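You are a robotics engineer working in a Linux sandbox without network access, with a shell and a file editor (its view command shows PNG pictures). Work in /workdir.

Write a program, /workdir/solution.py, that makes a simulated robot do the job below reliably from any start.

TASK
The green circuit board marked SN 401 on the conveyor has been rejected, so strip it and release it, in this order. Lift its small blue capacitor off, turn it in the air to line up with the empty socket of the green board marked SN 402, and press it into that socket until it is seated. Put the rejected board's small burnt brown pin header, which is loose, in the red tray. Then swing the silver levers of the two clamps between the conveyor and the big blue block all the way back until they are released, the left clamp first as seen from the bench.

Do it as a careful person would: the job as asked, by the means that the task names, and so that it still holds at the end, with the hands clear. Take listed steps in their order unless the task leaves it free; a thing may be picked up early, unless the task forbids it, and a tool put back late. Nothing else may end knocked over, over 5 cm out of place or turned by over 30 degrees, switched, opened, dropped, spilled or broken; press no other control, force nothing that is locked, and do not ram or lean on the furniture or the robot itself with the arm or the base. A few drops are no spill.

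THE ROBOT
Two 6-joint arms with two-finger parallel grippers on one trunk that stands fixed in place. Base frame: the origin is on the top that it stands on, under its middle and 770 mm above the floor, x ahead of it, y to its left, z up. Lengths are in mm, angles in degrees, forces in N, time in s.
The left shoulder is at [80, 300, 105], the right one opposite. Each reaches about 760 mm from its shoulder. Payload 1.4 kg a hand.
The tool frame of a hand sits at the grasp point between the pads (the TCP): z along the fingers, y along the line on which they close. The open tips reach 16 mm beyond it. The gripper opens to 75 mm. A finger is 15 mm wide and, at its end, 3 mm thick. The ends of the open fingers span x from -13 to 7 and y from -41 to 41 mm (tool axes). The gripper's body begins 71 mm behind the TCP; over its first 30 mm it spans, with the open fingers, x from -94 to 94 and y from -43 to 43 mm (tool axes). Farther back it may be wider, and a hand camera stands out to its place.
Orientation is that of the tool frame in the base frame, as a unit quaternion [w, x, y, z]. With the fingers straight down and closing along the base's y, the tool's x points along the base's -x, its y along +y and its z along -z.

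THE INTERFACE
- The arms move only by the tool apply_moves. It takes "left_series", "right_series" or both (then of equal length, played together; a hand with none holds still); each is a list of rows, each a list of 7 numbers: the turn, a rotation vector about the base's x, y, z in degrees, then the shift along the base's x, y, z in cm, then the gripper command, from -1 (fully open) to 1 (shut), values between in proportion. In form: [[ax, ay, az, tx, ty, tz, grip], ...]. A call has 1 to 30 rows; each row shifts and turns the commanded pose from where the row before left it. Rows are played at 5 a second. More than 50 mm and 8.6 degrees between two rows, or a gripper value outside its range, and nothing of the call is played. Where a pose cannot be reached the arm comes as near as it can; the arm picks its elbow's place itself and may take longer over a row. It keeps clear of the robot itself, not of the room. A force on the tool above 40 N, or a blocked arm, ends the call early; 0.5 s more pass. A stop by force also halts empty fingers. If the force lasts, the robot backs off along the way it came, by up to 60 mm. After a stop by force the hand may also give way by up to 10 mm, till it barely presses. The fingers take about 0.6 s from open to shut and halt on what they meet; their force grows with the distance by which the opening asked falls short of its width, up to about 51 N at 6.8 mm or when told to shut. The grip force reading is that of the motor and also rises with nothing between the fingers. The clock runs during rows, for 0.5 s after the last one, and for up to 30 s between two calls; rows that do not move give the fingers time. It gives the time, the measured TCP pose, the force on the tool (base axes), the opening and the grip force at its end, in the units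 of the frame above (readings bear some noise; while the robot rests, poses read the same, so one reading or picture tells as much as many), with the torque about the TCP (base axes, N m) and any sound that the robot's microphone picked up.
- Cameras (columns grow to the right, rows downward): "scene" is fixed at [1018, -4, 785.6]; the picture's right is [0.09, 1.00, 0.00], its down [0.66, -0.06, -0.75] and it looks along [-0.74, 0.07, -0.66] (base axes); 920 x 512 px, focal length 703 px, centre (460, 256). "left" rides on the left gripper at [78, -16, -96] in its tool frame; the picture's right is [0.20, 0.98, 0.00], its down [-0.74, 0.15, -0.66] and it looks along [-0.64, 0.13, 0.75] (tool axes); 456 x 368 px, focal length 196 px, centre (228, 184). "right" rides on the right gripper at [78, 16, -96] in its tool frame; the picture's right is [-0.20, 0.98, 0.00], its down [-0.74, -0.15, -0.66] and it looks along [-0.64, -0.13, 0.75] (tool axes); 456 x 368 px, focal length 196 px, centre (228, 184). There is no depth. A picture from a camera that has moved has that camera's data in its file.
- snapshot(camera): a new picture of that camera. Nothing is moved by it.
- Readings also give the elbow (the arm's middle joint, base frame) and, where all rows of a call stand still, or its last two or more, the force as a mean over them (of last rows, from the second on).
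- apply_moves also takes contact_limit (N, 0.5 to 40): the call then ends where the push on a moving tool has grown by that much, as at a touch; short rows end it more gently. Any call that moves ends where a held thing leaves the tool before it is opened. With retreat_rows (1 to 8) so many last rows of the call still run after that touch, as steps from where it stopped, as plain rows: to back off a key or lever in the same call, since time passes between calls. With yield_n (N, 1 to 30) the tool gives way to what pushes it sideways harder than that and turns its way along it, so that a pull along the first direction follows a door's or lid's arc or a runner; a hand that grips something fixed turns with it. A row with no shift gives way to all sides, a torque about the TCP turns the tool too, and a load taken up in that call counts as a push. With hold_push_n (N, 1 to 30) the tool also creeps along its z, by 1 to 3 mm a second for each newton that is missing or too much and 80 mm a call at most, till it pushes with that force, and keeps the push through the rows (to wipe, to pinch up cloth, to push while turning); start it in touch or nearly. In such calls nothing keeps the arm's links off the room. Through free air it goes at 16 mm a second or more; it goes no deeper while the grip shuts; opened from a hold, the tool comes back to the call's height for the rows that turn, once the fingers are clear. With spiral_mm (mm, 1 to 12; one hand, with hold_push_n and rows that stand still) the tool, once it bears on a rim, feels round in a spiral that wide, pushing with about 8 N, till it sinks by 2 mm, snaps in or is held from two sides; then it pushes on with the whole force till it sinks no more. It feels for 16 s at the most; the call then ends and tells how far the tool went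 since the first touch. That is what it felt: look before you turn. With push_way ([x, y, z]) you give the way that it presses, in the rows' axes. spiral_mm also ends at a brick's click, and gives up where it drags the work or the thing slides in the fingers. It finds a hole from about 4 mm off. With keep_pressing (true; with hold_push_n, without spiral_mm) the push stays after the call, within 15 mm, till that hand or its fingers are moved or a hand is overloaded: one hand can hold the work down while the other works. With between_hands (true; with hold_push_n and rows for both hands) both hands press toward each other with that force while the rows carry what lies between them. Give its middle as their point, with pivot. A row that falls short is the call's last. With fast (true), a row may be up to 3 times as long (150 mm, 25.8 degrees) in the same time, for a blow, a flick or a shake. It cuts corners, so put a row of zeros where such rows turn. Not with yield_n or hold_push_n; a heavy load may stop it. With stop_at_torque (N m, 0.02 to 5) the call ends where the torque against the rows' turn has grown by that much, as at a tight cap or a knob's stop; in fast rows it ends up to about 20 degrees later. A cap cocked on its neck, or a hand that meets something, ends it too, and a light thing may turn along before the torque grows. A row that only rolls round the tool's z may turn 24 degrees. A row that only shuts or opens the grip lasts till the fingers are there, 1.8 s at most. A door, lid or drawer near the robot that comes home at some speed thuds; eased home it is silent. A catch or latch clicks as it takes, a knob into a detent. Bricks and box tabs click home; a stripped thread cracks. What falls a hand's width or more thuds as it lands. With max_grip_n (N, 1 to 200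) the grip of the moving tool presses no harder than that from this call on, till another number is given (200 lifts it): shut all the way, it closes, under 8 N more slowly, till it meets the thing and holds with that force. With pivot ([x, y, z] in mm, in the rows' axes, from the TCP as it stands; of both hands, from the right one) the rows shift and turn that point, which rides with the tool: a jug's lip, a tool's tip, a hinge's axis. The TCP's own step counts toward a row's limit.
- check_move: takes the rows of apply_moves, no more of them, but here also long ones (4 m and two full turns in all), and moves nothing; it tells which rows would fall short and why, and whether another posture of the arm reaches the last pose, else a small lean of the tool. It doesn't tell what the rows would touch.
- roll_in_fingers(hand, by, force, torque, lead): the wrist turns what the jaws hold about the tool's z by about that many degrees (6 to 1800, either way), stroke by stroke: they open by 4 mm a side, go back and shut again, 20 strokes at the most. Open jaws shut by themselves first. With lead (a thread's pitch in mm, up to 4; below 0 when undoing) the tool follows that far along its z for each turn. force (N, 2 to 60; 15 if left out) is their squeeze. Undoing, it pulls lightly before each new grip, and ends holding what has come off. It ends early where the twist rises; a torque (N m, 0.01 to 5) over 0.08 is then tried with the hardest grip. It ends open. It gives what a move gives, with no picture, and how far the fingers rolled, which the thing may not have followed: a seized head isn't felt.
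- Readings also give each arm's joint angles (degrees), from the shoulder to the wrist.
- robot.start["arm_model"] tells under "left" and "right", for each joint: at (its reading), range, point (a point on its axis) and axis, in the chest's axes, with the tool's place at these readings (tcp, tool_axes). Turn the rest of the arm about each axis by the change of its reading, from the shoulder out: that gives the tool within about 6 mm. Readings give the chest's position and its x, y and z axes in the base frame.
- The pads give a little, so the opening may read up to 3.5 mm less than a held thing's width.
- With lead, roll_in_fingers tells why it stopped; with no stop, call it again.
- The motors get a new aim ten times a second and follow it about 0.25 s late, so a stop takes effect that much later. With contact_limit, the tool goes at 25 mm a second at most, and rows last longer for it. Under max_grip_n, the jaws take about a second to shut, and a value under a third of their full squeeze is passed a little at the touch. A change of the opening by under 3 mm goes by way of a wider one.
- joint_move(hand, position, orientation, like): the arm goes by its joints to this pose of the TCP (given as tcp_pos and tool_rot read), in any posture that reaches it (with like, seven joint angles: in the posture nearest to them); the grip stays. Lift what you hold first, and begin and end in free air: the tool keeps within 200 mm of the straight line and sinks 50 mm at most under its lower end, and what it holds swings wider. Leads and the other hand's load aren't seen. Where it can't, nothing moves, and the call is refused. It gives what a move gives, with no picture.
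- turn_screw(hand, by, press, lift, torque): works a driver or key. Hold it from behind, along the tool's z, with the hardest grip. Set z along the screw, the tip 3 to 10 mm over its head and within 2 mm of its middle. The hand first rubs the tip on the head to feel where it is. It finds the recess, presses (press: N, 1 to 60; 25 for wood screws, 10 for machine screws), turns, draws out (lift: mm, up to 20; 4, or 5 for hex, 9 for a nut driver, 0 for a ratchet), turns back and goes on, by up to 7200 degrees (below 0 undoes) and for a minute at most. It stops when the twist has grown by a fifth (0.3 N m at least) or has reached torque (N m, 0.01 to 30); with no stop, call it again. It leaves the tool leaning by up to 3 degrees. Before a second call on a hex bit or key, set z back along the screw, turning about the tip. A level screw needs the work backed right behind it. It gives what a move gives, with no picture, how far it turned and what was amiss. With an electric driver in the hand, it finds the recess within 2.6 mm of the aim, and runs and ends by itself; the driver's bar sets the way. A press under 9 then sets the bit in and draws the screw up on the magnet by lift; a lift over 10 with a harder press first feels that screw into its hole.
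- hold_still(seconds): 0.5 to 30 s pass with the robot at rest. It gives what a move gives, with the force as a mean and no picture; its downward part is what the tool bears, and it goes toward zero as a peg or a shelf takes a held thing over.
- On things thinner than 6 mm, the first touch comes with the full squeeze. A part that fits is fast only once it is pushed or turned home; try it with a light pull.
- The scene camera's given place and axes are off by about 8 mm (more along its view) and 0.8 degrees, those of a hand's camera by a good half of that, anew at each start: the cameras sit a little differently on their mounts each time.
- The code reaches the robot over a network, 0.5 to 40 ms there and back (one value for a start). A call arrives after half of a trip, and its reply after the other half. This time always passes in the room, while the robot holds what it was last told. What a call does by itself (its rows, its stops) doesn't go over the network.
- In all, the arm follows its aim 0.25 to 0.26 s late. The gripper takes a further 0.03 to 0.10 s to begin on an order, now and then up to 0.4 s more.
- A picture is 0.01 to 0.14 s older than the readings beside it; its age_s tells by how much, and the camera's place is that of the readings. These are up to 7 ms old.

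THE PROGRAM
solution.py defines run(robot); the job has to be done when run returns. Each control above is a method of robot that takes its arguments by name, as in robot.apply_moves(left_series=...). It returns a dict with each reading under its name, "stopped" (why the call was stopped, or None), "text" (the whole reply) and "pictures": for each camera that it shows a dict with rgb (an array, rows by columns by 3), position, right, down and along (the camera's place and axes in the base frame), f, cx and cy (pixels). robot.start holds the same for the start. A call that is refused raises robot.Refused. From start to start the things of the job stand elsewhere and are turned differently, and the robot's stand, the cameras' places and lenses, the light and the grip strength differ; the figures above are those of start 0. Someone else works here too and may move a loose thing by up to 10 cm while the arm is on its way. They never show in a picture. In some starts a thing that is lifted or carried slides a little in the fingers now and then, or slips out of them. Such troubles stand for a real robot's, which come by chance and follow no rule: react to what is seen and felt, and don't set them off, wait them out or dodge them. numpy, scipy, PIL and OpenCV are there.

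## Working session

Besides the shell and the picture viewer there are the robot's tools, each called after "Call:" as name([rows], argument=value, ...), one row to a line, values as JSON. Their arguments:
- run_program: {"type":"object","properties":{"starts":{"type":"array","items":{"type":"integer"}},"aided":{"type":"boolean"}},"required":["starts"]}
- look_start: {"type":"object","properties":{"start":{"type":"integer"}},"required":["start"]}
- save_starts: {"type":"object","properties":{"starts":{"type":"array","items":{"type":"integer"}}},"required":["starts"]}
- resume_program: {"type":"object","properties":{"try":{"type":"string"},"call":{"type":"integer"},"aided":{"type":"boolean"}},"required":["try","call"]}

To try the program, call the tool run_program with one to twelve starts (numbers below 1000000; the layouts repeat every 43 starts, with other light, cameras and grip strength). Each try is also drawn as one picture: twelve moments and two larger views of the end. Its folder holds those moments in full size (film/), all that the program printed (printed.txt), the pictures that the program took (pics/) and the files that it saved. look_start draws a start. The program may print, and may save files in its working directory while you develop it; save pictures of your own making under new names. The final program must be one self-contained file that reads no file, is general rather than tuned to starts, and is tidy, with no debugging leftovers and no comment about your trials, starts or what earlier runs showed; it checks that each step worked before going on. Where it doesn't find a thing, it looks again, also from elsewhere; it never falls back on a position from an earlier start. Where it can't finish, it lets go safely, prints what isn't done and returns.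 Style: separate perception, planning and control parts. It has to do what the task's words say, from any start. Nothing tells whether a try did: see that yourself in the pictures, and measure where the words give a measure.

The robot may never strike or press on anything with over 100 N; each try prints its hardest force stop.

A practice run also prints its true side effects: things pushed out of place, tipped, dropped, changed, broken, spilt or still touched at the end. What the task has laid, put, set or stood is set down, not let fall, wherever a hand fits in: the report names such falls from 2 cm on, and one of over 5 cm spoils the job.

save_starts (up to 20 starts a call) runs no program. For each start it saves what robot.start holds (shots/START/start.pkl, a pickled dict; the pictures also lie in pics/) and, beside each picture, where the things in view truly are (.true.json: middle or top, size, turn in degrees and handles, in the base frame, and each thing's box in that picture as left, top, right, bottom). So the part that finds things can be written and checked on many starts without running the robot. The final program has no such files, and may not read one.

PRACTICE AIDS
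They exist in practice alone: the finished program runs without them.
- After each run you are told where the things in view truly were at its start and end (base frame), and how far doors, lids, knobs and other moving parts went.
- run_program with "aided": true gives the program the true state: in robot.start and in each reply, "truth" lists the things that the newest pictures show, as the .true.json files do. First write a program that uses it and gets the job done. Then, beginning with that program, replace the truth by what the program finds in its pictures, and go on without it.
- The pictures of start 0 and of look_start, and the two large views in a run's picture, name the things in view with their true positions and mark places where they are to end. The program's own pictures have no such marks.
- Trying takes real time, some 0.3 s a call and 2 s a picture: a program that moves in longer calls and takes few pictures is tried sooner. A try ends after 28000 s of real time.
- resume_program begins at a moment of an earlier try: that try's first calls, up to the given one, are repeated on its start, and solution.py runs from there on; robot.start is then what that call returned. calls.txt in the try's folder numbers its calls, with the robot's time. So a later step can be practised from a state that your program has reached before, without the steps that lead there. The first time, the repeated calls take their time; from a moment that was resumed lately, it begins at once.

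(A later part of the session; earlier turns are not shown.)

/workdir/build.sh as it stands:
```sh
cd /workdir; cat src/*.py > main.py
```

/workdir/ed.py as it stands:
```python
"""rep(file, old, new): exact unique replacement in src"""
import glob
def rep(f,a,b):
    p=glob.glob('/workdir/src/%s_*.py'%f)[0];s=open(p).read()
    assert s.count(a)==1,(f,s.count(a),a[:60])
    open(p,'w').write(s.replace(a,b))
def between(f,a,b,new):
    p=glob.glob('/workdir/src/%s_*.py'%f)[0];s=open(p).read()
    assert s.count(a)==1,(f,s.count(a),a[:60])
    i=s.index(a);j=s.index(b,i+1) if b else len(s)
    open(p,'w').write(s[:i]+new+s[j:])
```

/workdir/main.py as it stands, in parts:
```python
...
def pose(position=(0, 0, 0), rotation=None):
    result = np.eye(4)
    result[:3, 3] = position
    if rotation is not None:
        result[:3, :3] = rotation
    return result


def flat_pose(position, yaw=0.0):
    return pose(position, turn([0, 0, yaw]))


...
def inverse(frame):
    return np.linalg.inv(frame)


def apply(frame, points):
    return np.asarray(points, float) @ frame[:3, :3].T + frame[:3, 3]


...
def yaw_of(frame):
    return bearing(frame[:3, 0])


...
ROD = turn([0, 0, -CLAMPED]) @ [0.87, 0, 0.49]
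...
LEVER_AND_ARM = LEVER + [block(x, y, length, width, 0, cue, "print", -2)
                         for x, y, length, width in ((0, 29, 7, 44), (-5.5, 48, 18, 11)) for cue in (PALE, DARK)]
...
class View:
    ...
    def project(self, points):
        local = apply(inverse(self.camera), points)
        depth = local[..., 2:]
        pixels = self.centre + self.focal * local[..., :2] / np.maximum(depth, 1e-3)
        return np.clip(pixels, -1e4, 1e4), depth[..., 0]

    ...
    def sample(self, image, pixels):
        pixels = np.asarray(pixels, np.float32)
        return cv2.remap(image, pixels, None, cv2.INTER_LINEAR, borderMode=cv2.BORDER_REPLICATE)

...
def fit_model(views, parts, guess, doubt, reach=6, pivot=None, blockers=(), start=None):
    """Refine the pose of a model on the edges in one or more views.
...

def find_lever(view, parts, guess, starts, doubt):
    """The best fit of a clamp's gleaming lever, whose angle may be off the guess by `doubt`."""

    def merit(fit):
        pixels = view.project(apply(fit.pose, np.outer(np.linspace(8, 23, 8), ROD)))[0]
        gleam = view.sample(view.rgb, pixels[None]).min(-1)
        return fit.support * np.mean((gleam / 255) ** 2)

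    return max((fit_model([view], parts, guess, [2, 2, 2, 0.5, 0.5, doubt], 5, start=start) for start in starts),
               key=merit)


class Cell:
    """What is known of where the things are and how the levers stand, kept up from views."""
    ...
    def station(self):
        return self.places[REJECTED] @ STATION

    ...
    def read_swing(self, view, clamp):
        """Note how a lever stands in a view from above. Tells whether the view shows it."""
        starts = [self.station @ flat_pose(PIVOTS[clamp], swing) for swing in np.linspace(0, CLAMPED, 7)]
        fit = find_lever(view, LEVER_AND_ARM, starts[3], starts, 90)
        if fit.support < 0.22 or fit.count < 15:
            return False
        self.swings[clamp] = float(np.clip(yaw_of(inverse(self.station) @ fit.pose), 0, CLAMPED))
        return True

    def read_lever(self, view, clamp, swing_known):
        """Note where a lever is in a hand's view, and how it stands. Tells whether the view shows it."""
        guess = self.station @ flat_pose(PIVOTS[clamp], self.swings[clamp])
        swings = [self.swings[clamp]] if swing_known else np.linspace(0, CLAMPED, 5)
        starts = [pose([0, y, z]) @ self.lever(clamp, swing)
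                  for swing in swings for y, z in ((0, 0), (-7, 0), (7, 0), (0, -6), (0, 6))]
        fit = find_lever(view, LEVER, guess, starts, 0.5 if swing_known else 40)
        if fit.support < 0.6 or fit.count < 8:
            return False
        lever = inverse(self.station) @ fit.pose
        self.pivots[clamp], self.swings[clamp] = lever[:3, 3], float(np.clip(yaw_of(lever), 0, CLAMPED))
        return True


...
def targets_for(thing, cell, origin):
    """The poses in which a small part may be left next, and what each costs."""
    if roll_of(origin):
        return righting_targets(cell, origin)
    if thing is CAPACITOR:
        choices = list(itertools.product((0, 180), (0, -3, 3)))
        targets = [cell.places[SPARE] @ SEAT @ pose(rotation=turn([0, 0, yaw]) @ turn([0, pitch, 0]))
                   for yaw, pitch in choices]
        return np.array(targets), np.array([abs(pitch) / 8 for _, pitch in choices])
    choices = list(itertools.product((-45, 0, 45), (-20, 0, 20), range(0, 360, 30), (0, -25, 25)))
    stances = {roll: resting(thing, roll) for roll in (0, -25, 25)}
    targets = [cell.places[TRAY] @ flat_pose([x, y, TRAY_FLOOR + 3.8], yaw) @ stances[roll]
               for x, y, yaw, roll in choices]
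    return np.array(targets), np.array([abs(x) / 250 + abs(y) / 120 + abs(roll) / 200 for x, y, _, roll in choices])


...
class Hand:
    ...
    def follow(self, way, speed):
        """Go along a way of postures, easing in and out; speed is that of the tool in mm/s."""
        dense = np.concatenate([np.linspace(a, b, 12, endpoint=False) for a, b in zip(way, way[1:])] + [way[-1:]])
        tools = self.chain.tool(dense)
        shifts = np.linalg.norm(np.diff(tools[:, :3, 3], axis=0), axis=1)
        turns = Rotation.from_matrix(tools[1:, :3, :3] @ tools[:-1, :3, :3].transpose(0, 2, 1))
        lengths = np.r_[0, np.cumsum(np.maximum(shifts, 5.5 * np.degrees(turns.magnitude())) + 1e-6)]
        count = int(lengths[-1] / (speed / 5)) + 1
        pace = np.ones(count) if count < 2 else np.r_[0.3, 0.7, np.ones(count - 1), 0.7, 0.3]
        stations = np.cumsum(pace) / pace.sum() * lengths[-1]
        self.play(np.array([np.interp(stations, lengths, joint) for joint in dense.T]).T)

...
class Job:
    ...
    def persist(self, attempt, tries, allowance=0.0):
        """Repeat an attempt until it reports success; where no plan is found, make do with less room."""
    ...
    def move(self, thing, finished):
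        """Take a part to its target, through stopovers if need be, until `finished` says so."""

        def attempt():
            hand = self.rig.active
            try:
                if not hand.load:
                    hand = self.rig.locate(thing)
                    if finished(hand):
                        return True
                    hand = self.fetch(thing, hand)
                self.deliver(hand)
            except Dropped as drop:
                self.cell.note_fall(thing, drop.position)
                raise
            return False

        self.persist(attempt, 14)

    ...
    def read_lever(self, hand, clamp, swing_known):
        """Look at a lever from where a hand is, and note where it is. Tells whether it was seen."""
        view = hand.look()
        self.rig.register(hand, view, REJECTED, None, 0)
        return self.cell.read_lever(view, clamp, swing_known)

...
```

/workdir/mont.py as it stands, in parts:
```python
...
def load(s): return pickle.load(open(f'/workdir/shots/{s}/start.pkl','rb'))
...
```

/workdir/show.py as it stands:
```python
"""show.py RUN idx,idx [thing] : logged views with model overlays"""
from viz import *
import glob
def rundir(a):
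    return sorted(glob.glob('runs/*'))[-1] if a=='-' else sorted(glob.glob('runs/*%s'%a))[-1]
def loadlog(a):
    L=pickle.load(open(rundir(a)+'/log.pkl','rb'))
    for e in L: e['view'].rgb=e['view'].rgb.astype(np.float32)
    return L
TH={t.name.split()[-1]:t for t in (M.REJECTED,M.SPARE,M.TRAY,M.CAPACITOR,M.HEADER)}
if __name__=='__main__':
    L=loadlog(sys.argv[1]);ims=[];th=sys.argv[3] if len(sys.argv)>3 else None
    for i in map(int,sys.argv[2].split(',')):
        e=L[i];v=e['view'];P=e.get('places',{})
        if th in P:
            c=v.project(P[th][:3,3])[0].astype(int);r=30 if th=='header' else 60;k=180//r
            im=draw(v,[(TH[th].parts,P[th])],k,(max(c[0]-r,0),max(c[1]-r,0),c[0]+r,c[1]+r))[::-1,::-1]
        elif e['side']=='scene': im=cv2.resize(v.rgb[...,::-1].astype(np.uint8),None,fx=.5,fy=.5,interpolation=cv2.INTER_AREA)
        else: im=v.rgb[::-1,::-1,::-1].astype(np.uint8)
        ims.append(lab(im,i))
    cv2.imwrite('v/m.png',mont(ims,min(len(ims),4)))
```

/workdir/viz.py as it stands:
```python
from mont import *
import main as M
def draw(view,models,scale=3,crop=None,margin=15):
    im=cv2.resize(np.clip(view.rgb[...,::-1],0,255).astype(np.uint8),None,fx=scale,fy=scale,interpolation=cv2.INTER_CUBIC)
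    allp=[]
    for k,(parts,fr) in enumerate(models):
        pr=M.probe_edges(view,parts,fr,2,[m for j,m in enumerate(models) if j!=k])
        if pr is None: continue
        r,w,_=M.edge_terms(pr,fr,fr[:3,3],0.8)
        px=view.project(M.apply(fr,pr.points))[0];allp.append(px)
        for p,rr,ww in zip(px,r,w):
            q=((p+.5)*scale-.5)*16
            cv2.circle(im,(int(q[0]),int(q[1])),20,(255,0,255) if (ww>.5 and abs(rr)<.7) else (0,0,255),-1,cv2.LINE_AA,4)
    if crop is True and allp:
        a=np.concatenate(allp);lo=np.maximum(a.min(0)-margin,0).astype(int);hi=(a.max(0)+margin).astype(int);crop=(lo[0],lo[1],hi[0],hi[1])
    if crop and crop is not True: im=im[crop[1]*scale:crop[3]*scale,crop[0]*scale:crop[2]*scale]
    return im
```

View /workdir/v/m.png

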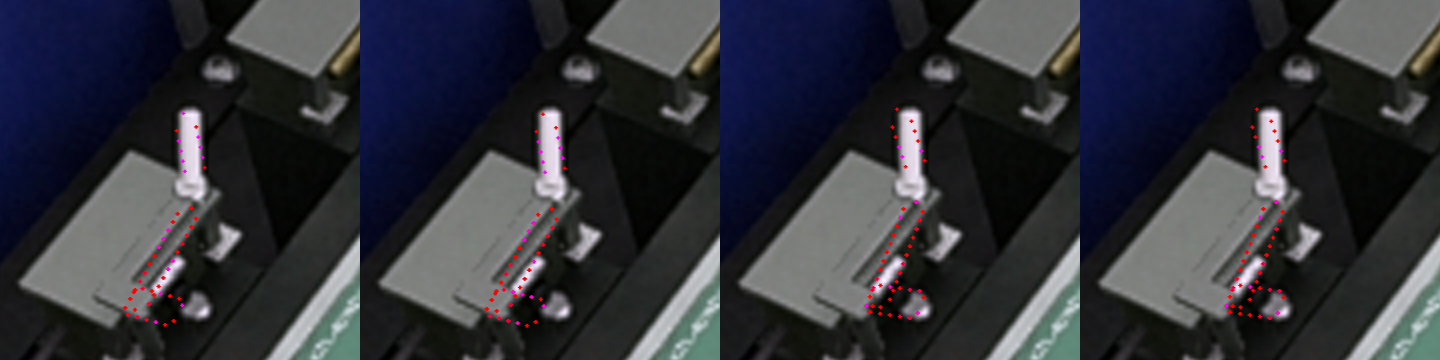

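```bash
cd /workdir && export OMP_NUM_THREADS=1 && cat > t46.py <<'E'
from show import *
np.set_printoptions(precision=1,suppress=True,linewidth=200)
O=[o for o in pickle.load(open('lev.pkl','rb')) if o['side']=='scene']
R=[]
for o in O:
    v=o['view'];v.rgb=v.rgb.astype(np.float32);c=M.Cell();c.places={TH[k]:p for k,p in o['P'].items()}
    starts=[c.station@M.flat_pose(M.PIVOTS[o['clamp']],s) for s in np.linspace(0,58,7)]
    yaw=lambda f:M.yaw_of(M.inverse(c.station)@f.pose)
    a=M.find_lever(v,M.LEVER,starts[3],starts,90)
    row=[o['true'],o['got'],yaw(a),a.support]
    for reach in (1.5,2.5):
        fits=[M.fit_model([v],M.LEVER_AND_ARM,a.pose,[1,1,1,.5,.5,10],reach,start=a.pose@M.flat_pose((0,0,0),d)) for d in (-9,-6,-3,0,3,6,9)]
        b=max(fits,key=lambda f:f.support);row+=[yaw(b),b.support]
    R.append(row)
R=np.array(R)
for m in (R[:,0]<5,R[:,0]>5):
    for k in (1,2,4,6): print(k,(R[m,k]-R[m,0]))
    print('sup',R[m][:,[3,5,7]].min(0).tolist())
E
python t46.py
```

```text
1 [ 0.3  0.3  0.8  0.8  1.1  1.3  1.4  1.6  1.   1.5  1.4  1.6  1.4  1.3  1.2  1.4  1.3  1.6  1.2  1.6  0.   0.5  1.1  1.5  1.   1.  -0.1 -0.1  0.6  0.9  1.5  1.7  0.7  0.9  0.8  0.5 10.   9.9 10.1
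 10.  10.   0.   0.2]
2 [  1.2   1.3 -20.   -3.4   3.6   3.3   1.1   1.9   1.3   4.1   2.    2.9  -0.1  -1.3  -3.   -0.7   1.5   2.5   2.9   2.7  -4.7  -3.4  -3.8   2.1   4.1   3.2   2.8  -5.3   1.8   2.6  -0.2  -0.8  -1.5
   1.4  -9.7  -3.7  -5.5  -5.4  -5.5  -5.4  -5.3   3.2  -0.7]
4 [ 0.3  0.3 -8.6  0.9  1.7  1.3  1.5  0.   1.1  1.5  1.4  1.5  1.3  1.4  1.2  1.4  1.4  1.6  1.3  1.6  1.5  1.   1.1  1.5  1.1  0.8  0.7 -0.8  0.7  1.2  1.4  1.6  0.7  0.9  1.3  0.9  0.2  0.5  0.5
 -0.3  0.4  1.8  0.2]
6 [ 0.3  0.3 -8.4  0.9  1.   1.3  1.5  0.5  1.1  1.5  1.5  1.5  1.3  1.4  1.2  1.4  1.4  1.4  1.2  1.6  1.5  1.   1.1  1.5  1.1  0.8  0.7 -0.9  0.7  1.   1.4  1.6  0.7  0.9  1.3  0.8  0.4  0.6  0.6
  0.5  0.5  0.3  0.2]
sup [0.5833333333333334, 0.1566265060240964, 0.16049382716049382]
1 [ 0.   0.1  0.   0.  -0.6  0.   0.   0.   0.   0.   0.  -0.6  0.   0.   0.   0.   0.   0.   0.1  0.   0.   0.   0.   0.   0.  -0.3  0.1  0.  -0.2  0.   0.   0.   0.  -2.  -0.7 -0.3  0.1  0.   0.
 -0.6 -0.1  0.   0.  -0.1 -1.7 -1.3]
2 [ -6.5   0.8 -25.    0.2  -2.2  -2.8  -2.8  -2.9  -2.9  -2.8  -5.3  -6.7   0.4  -1.   -1.   -1.1  -3.    0.2   3.4  -3.6  -3.5  -3.5  -0.9  -1.3  -3.9   0.8   0.6  -4.8  -1.4  -4.4   0.6   3.6  -0.9
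  -2.7 -80.7   1.1   2.   -0.6   3.6  -1.1  -1.1 -91.9  -1.4  -2.3   5.1  -4.2]
4 [  -0.9    1.1  -19.5    1.2   -0.5    0.4    0.2    0.2    0.2    0.2    0.4   -0.8   -0.3   -0.4    0.1   -0.5    0.3    0.3    0.5   -1.     0.7    0.7    1.1    0.1    0.4    0.1    0.9    0.2
    0.1    0.6    1.     0.3    0.7   -1.9  -90.6    0.2    1.1    0.2    0.4   -0.9   -0.4 -100.2    1.2   -0.2   -1.5   -2.2]
6 [  -0.9    1.1  -22.9    1.3   -0.5    0.5    0.2    0.2    0.3    0.3    0.4   -0.8   -0.6    0.2    0.2    0.2    0.5    0.3    0.5    0.6    0.7    0.6    0.9    0.1    0.4    0.1    0.8    0.2
    0.1    0.6    1.     0.3    0.7   -1.9  -96.4    0.2    1.2    0.2    0.4   -0.9   -0.5 -105.     1.2   -0.2   -1.5   -1.3]
sup [0.18181818181818182, 0.075, 0.12295081967213115]
```

```bash
cd /workdir && export OMP_NUM_THREADS=1 && cat > t46.py <<'E'
from show import *
import time
np.set_printoptions(precision=1,suppress=True,linewidth=200)
O=[o for o in pickle.load(open('lev.pkl','rb')) if o['side']=='scene']
R=[];t=time.time()
for o in O:
    v=o['view'];v.rgb=v.rgb.astype(np.float32);c=M.Cell();c.places={TH[k]:p for k,p in o['P'].items()}
    starts=[c.station@M.flat_pose(M.PIVOTS[o['clamp']],s) for s in np.linspace(0,58,7)]
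    yaw=lambda f:M.yaw_of(M.inverse(c.station)@f.pose)
    a=M.find_lever(v,M.LEVER_AND_ARM,starts[3],starts,90)
    mid=M.pose(15*M.ROD)
    fits=[M.fit_model([v],M.LEVER_AND_ARM,starts[3],[2,2,2,.5,.5,90],2,start=a.pose@mid@M.flat_pose((0,0,0),d)@M.inverse(mid)) for d in range(-16,17,4)]
    b=max(fits,key=lambda f:f.support)
    R.append([o['true'],yaw(a),a.support,yaw(b),b.support])
R=np.array(R);print(time.time()-t)
for m in (R[:,0]<5,R[:,0]>5):
    for k in (3,): print(k,(R[m,k]-R[m,0]))
    print('sup',np.round(100*R[m][:,[2,4]].T).astype(int))
E
python t46.py
```

```text
38.87233304977417
3 [ 0.3  0.3  0.8  0.8  1.1  1.3  1.4  1.6  1.   1.5  1.4  1.6  1.4  1.3  1.2  1.4  1.3  1.6  1.2  1.6 -0.2  0.4  1.1  1.5  1.   1.  -0.1 -0.8  0.6  0.8  1.5  1.7  0.7  0.9  0.8  0.5  0.6  0.8  0.7
  0.7  0.7 -0.3  0.2]
sup [[43 40 41 43 40 40 35 37 44 40 35 39 33 34 42 40 33 39 41 39 32 34 42 41 33 33 37 27 44 31 33 31 38 35 38 38 29 29 30 29 29 35 42]
 [43 40 41 43 40 40 35 37 44 40 35 39 33 34 42 41 34 39 41 40 33 34 42 41 33 33 37 27 44 31 33 31 39 35 38 38 31 31 32 31 31 35 42]]
3 [ 0.2  0.7  0.6  1.1 -0.6  0.5  0.2  0.2  0.2  0.2  0.4 -0.6  0.1  0.2  0.2  0.2  0.6  0.3  0.5  0.2  0.3  0.3  0.8  0.1  0.5 -0.2  0.7  0.1 -0.2  0.5  0.9  0.4  0.7 -2.1 -0.6 -0.3  0.9  0.2  0.5
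 -0.7 -0.1  0.5  1.  -0.1 -1.7 -1.4]
sup [[35 37 31 35 35 43 39 41 39 40 34 36 35 42 41 41 35 45 43 31 31 29 41 41 36 39 40 42 41 36 34 43 40 29 30 35 40 38 42 37 37 27 33 44 30 32]
 [35 37 31 37 35 43 39 41 39 40 35 36 36 42 41 41 38 45 43 31 31 29 41 42 36 38 40 42 41 36 34 43 41 33 30 36 40 38 42 37 37 27 33 44 30 33]]
```

```bash
cd /workdir && export OMP_NUM_THREADS=1 && python - <<'E'
from ed import *
between('f','def find_lever(',None,'''def find_lever(view, parts, guess, starts, doubt, reach=5):
    """The best fit of a clamp's gleaming lever, whose angle may be off the guess by `doubt`."""

    def merit(fit):
        pixels = view.project(apply(fit.pose, np.outer(np.linspace(8, 23, 8), ROD)))[0]
        gleam = view.sample(view.rgb, pixels[None]).min(-1)
        return fit.support * np.mean((gleam / 255) ** 2)

    doubts = [2, 2, 2, 0.5, 0.5, doubt]
    return max((fit_model([view], parts, guess, doubts, reach, start=start) for start in starts), key=merit)
''')
rep('g','''        fit = find_lever(view, LEVER_AND_ARM, starts[3], starts, 90)
''','''        rough = find_lever(view, LEVER_AND_ARM, starts[3], starts, 90).pose
        turned = [rough @ flat_pose(15 * ROD, angle) @ pose(-15 * ROD) for angle in range(-16, 17, 4)]
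        fit = find_lever(view, LEVER_AND_ARM, starts[3], turned, 90, 2)
''')
rep('g','''        if fit.support < 0.6 or fit.count < 8:
            return False
''','''        if fit.support < 0.6 or fit.count < 8:
            return swing_known and self.read_lever(view, clamp, False)
''')
rep('p','''        pace = np.ones(count) if count < 2 else np.r_[0.3, 0.7, np.ones(count - 1), 0.7, 0.3]
''','''        pace = np.ones(count) if lengths[-1] < 6 else np.r_[0.3, 0.7, np.ones(count - 1), 0.7, 0.3, 0]
''')
E
sh build.sh; cat > t47.py <<'E'
from show import *
np.set_printoptions(precision=1,suppress=True,linewidth=200)
R=[];S=[]
for o in pickle.load(open('lev.pkl','rb')):
    v=o['view'];v.rgb=v.rgb.astype(np.float32);c=M.Cell();c.places={TH[k]:p for k,p in o['P'].items()}
    if o['side']=='scene':
        ok=c.read_swing(v,o['clamp']);S.append(c.swings[o['clamp']]-o['true'] if ok else 99)
    else:
        ok=c.read_lever(v,o['clamp'],False);R.append((o['true'],c.swings[o['clamp']]-o['true'] if ok else 99))
R=np.array(R);print(R[R[:,0]<5,1]);print(R[R[:,0]>5,1]);print(np.abs(S).max())
E
python t47.py
```

```text
[ 0.  99.   2.5  3.3 99.   0.   0.  35.8  3.6  0.  99.   0.   0.  99.   0. ]
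[ 0.  -0.2 -0.7  0.1  0.   0.  -3.8 -2.5  0.  -0.8  0.  -1.3 -3.9 -2.3 -3.3 -3.3  0.   0.  -1.8  0.   0.   0.  -2.2 -1.1  0.   0.  -1.1 -1.   0.   0.  -1.6 -1.2 -1.3 -2.7 -2.4 -1.2  0.   0.   0.1
  0.   0.   0.  -3.7 -2.8  0.   0.  -2.8 -0.7  0.   0.  -2.4 -3.3 -2.6 -1.3 -3.4 -2.8  0.   0.   0.1  0.   0.   0.   0.   0.   0.   0.  -0.8  0.   0.  -0.1 -3.1 -2.3  0.   0.   0.   0.  -0.1  0. ]
2.1083093628518625
```

```bash
cd /workdir && export OMP_NUM_THREADS=1 && cat > t48.py <<'E'
"""when does a thing move: t48.py NAME RUNS"""
from show import *
for run in sys.argv[2:]:
  for d in sorted(glob.glob('runs/'+run+'*')):
    L=pickle.load(open(d+'/log.pkl','rb'));last=None;out=[]
    for i,e in enumerate(L):
        T=[t for t in e['truth'] or [] if t['name']==sys.argv[1]]
        if not T: continue
        p=np.array(T[0].get('centre') or T[0].get('top'))[:2]
        if last is not None and np.abs(p-last[1]).max()>1.1: out.append('v%d(%.0fs)->v%d(%.0fs) %s'%(last[0],last[2],i,e['t'],p-last[1]))
        last=(i,p,e['t'])
    print(d[5:],out)
E
python t48.py "reject tray" 032 031 028; python show.py 032_start18 21,22,23,24
```

```text
032_start10 []
032_start12 ['v21(117s)->v22(124s) [-3. -3.]']
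032_start13 []
032_start14 ['v21(116s)->v22(124s) [-7. -3.]']
032_start18 ['v22(126s)->v23(134s) [-9.  0.]']
032_start19 []
031_start27 []
031_start32 []
031_start35 ['v0(8s)->v1(19s) [ 47. -45.]', 'v1(19s)->v2(22s) [ 13. -13.]']
028_start11 []
028_start31 []
028_start38 []
```

View /workdir/v/m.png

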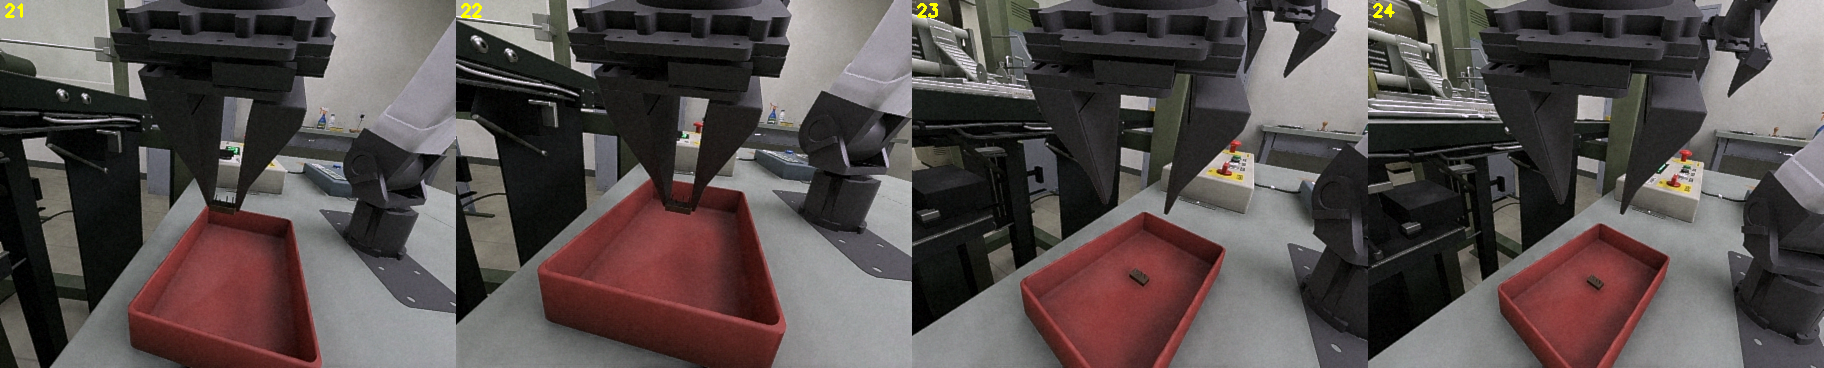

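```bash
cd /workdir && grep -v "pull \|reg \|prepare\|nudge\|settled\|mount" runs/032_start10/events.txt | sed -n '1,/locate header/p' | tr -s ' ' | cut -c1-175 | awk 'NR>5' | head -120
```

```text
 40.2 observe capacitor v8 [527. 123.4 174.2]/133.0
 40.2 pick l capacitor w18 t36
 47.2 observe capacitor v9 [525. 122.9 173.9]/131.4
 49.9 observe capacitor v10 [524.3 120.4 174.5]/130.9
 53.6 shut 18.0
 53.6 observe capacitor v11 [523.2 119.6 174.8]/131.0
 57.9 deliver l
 57.9 stop_over l
 57.9 set_down l [290. -70. 10.8]/92.2
 67.1 let go [291.9 -68.6 29.9]/92.1
 69.2 locate capacitor
 71.9 observe capacitor v12 [292.6 -74.5 11. ]/91.5
 71.9 locate capacitor r
 95.5 observe 402 v16 [209. 254. 2.]/-86.9
 99.1 observe 402 v17 [213.5 254.2 1.9]/-89.5
101.7 observe tray v18 [203.9 28.2 0. ]/83.0
103.9 observe capacitor v19 [296.7 -72.8 10.9]/93.6
103.9 pick r capacitor w18 t30
109.7 observe capacitor v20 [298.4 -75.1 10.7]/92.4
113.2 observe capacitor v21 [297.3 -72.6 10.2]/92.6
117.8 shut 17.7
117.8 observe capacitor v22 [296.9 -72.7 10. ]/92.0
121.7 deliver r
125.6 observe 402 v23 [211.8 252.2 1.6]/-87.4
125.6 held fit 0.79 n59 [ 7.3 1.1 17.3]/-179.7 [ 0.2 -146.7 -0.3]
125.6 insert r [-0. -0. 11.]/180.0
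127.5 observe 402 v24 [208.7 253.5 2.7]/-87.1
127.5 held fit 0.79 n59 [ 7.2 1. 17.3]/-179.7 [ 0.2 -146.7 -0.2]
129.4 observe 402 v25 [207.9 254. 2.3]/-87.1
129.4 held fit 0.83 n62 [ 7.1 1. 17.4]/-179.7 [ 0.3 -146.8 -0.3]
132.5 held fit 0.79 n59 [ 7.1 1. 17.5]/-179.7 [ 0.2 -146.9 -0.2]
132.5 ENDS [15.9 10.8 12.5 7.5] lag [3.2 7. 6.6] [0. 3.5 5.9] [([207.0, 259.0, 21.0], -90.0, 15)] [([205.0, 252.0, 2.0], -90.0, None)]
134.6 TROUBLE the capacitor has missed the socket
134.6 deliver r
136.3 observe 402 v27 [211.3 253. 1.4]/-87.6
136.3 held fit 0.83 n62 [ 7.2 1. 17.6]/-179.7 [ 0.2 -147.1 -0.3]
136.3 insert r [-0. 0. 11.]/180.0
138.2 TROUBLE the capacitor has left the fingers
138.2 locate capacitor
139.6 STOP stopped in row 1 (right hand): the held thing left the tool; the commanded pose is now the measured one
139.6 TROUBLE the right arm was stopped: stopped in row 1 (right hand): the held thing left the tool; the commanded pose is now the measured one
139.6 locate capacitor
152.2 observe capacitor v28 [230.6 252.6 11.2]/-86.8
152.2 pick l capacitor w48 t18
159.2 observe capacitor v29 [230. 253.6 11.2]/-82.9
163.0 observe capacitor v30 [230.4 253.6 11.4]/-85.8
166.9 TROUBLE the capacitor is not where it was
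166.9 locate capacitor
169.2 observe capacitor v31 [231. 253.2 11.5]/-85.6
169.2 pick l capacitor w48 t8
180.0 observe capacitor v32 [231.2 253.6 13.5]/-83.4
180.0 TROUBLE the capacitor is not where it was
180.0 locate capacitor
184.2 observe capacitor v33 [229.9 252.7 13. ]/-85.3
184.2 pick l capacitor w48 t22
191.1 observe capacitor v34 [229.9 253.9 13.6]/-83.8
195.0 observe capacitor v35 [230.1 253.1 14. ]/-85.1
201.7 shut 48.9
201.7 observe capacitor v36 [231.7 253.6 13.9]/-84.5
207.8 deliver l
207.8 set_down l [ 220. -105. 13.6]/180.0
217.7 let go [221.5 -97.9 21.6]/90.1
219.8 locate capacitor
222.6 observe capacitor v38 [ 222.1 -101.1 11.1]/-179.6
222.6 pick l capacitor w18 t8
230.0 observe capacitor v39 [ 215.6 -100.7 11.2]/-179.7
233.6 observe capacitor v40 [ 214.1 -101.7 11.2]/-179.6
238.9 shut 18.3
238.9 observe capacitor v41 [ 216.4 -104.1 11.2]/-175.8
242.9 deliver l
254.8 observe 402 v42 [203.6 254.1 1.5]/-89.4
254.8 held fit 0.81 n56 [ 4.7 1.2 12.7]/179.8 [ -0.3 -174.5 0.1]
254.8 insert l [ 0. 0. 11.]/180.0
256.9 observe 402 v43 [203.2 253.4 2.1]/-89.8
256.9 held fit 0.88 n60 [ 4.5 1.4 12.5]/179.8 [ -0.2 -176.3 0.1]
258.8 observe 402 v44 [203.7 253.6 1.8]/-89.8
258.8 held fit 0.88 n61 [ 4.4 1.4 12.4]/179.8 [ -0.2 -177.1 0.1]
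261.1 held fit 0.84 n49 [ 4.4 1.4 12.3]/180.0 [ -0. -177.4 0. ]
261.1 ENDS [ 7.3 12.4 2.7 7.7] lag [ 0.5 -1. -1.7] [-1.4 -0.6 -0.3] [([208.0, 246.0, 24.0], 93.0, 19)] [([205.0, 252.0, 2.0], -90.0, None)]
271.3 let go [210.3 253.7 23.5]/-89.9
273.2 locate capacitor
277.8 observe capacitor v46 [211. 247.8 11.3]/93.0
277.8 press l
280.9 shut 0.0
283.2 observe 402 v47 [211.1 250.4 1.6]/-90.4
292.2 measure_seat l
297.2 observe 402 v48 [210.9 248.5 2.1]/-90.8
302.7 observe 402 v49 [210.7 249.4 1.8]/-90.8
302.7 seat [ 3.2 -0.5 2.8] [ 10.5 1. -178.5]
302.7 pick l capacitor w18 t20
309.4 observe capacitor v50 [209.9 249.8 18.3]/90.7
313.1 observe capacitor v51 [209.6 249.2 18.3]/90.9
319.3 shut 18.0
319.3 observe capacitor v52 [211.1 243.7 12.8]/89.4
325.4 deliver l
326.9 observe 402 v54 [209.9 248.4 1.9]/-90.6
326.9 held fit 0.76 n53 [ 0.8 0.6 22.2]/0.1 [-179.3 -0.2 15.2]
326.9 insert l [-0. -0. 11.]/180.0
329.0 observe 402 v55 [209. 248.3 1.5]/-90.5
329.0 held fit 0.83 n59 [ 1.1 0.6 22.3]/0.2 [-179. -0.3 17.2]
330.8 observe 402 v56 [209.6 248.4 1.5]/-90.2
330.8 held fit 0.82 n58 [ 1.1 0.7 22.3]/0.1 [-179.1 -0.2 16.9]
334.2 held fit 0.80 n57 [ 1.1 0.7 22.2]/0.1 [-179.2 -0.2 15.9]
334.2 ENDS [ 2.9 7.7 8.1 12.8] lag [ 1. -5.2 -1.2] [ 2.8 -1.6 0.3] [([211.0, 252.0, 23.0], 89.0, 18)] [([209.0, 249.0, 2.0], -90.0, None)]
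345.6 let go [213.7 241.1 32.9]/90.0
347.6 locate capacitor
350.9 observe capacitor v58 [211. 242.3 18.4]/89.9
350.9 press l
353.9 shut 0.0
356.1 observe 402 v59 [213.6 243.4 1.6]/-89.8
365.1 measure_seat l
369.3 observe 402 v60 [213.1 243.1 1.8]/-90.2
375.2 observe 402 v61 [212.1 242.1 2.2]/-90.4
375.2 seat [ 0.3 -0.9 0.1] [ -0.7 -1.3 179.6]
379.0 overview tray[200.6 27.7 0. ]/82.0
379.0 locate header
```

```bash
cd /workdir && python - <<'E'
from ed import *
rep('r','self.persist(attempt, 14)','self.persist(attempt, 24)')
rep('m','TRAY_FLOOR + 3.8]','TRAY_FLOOR + 6]')
E
sh build.sh
```

```text
(no output)
```

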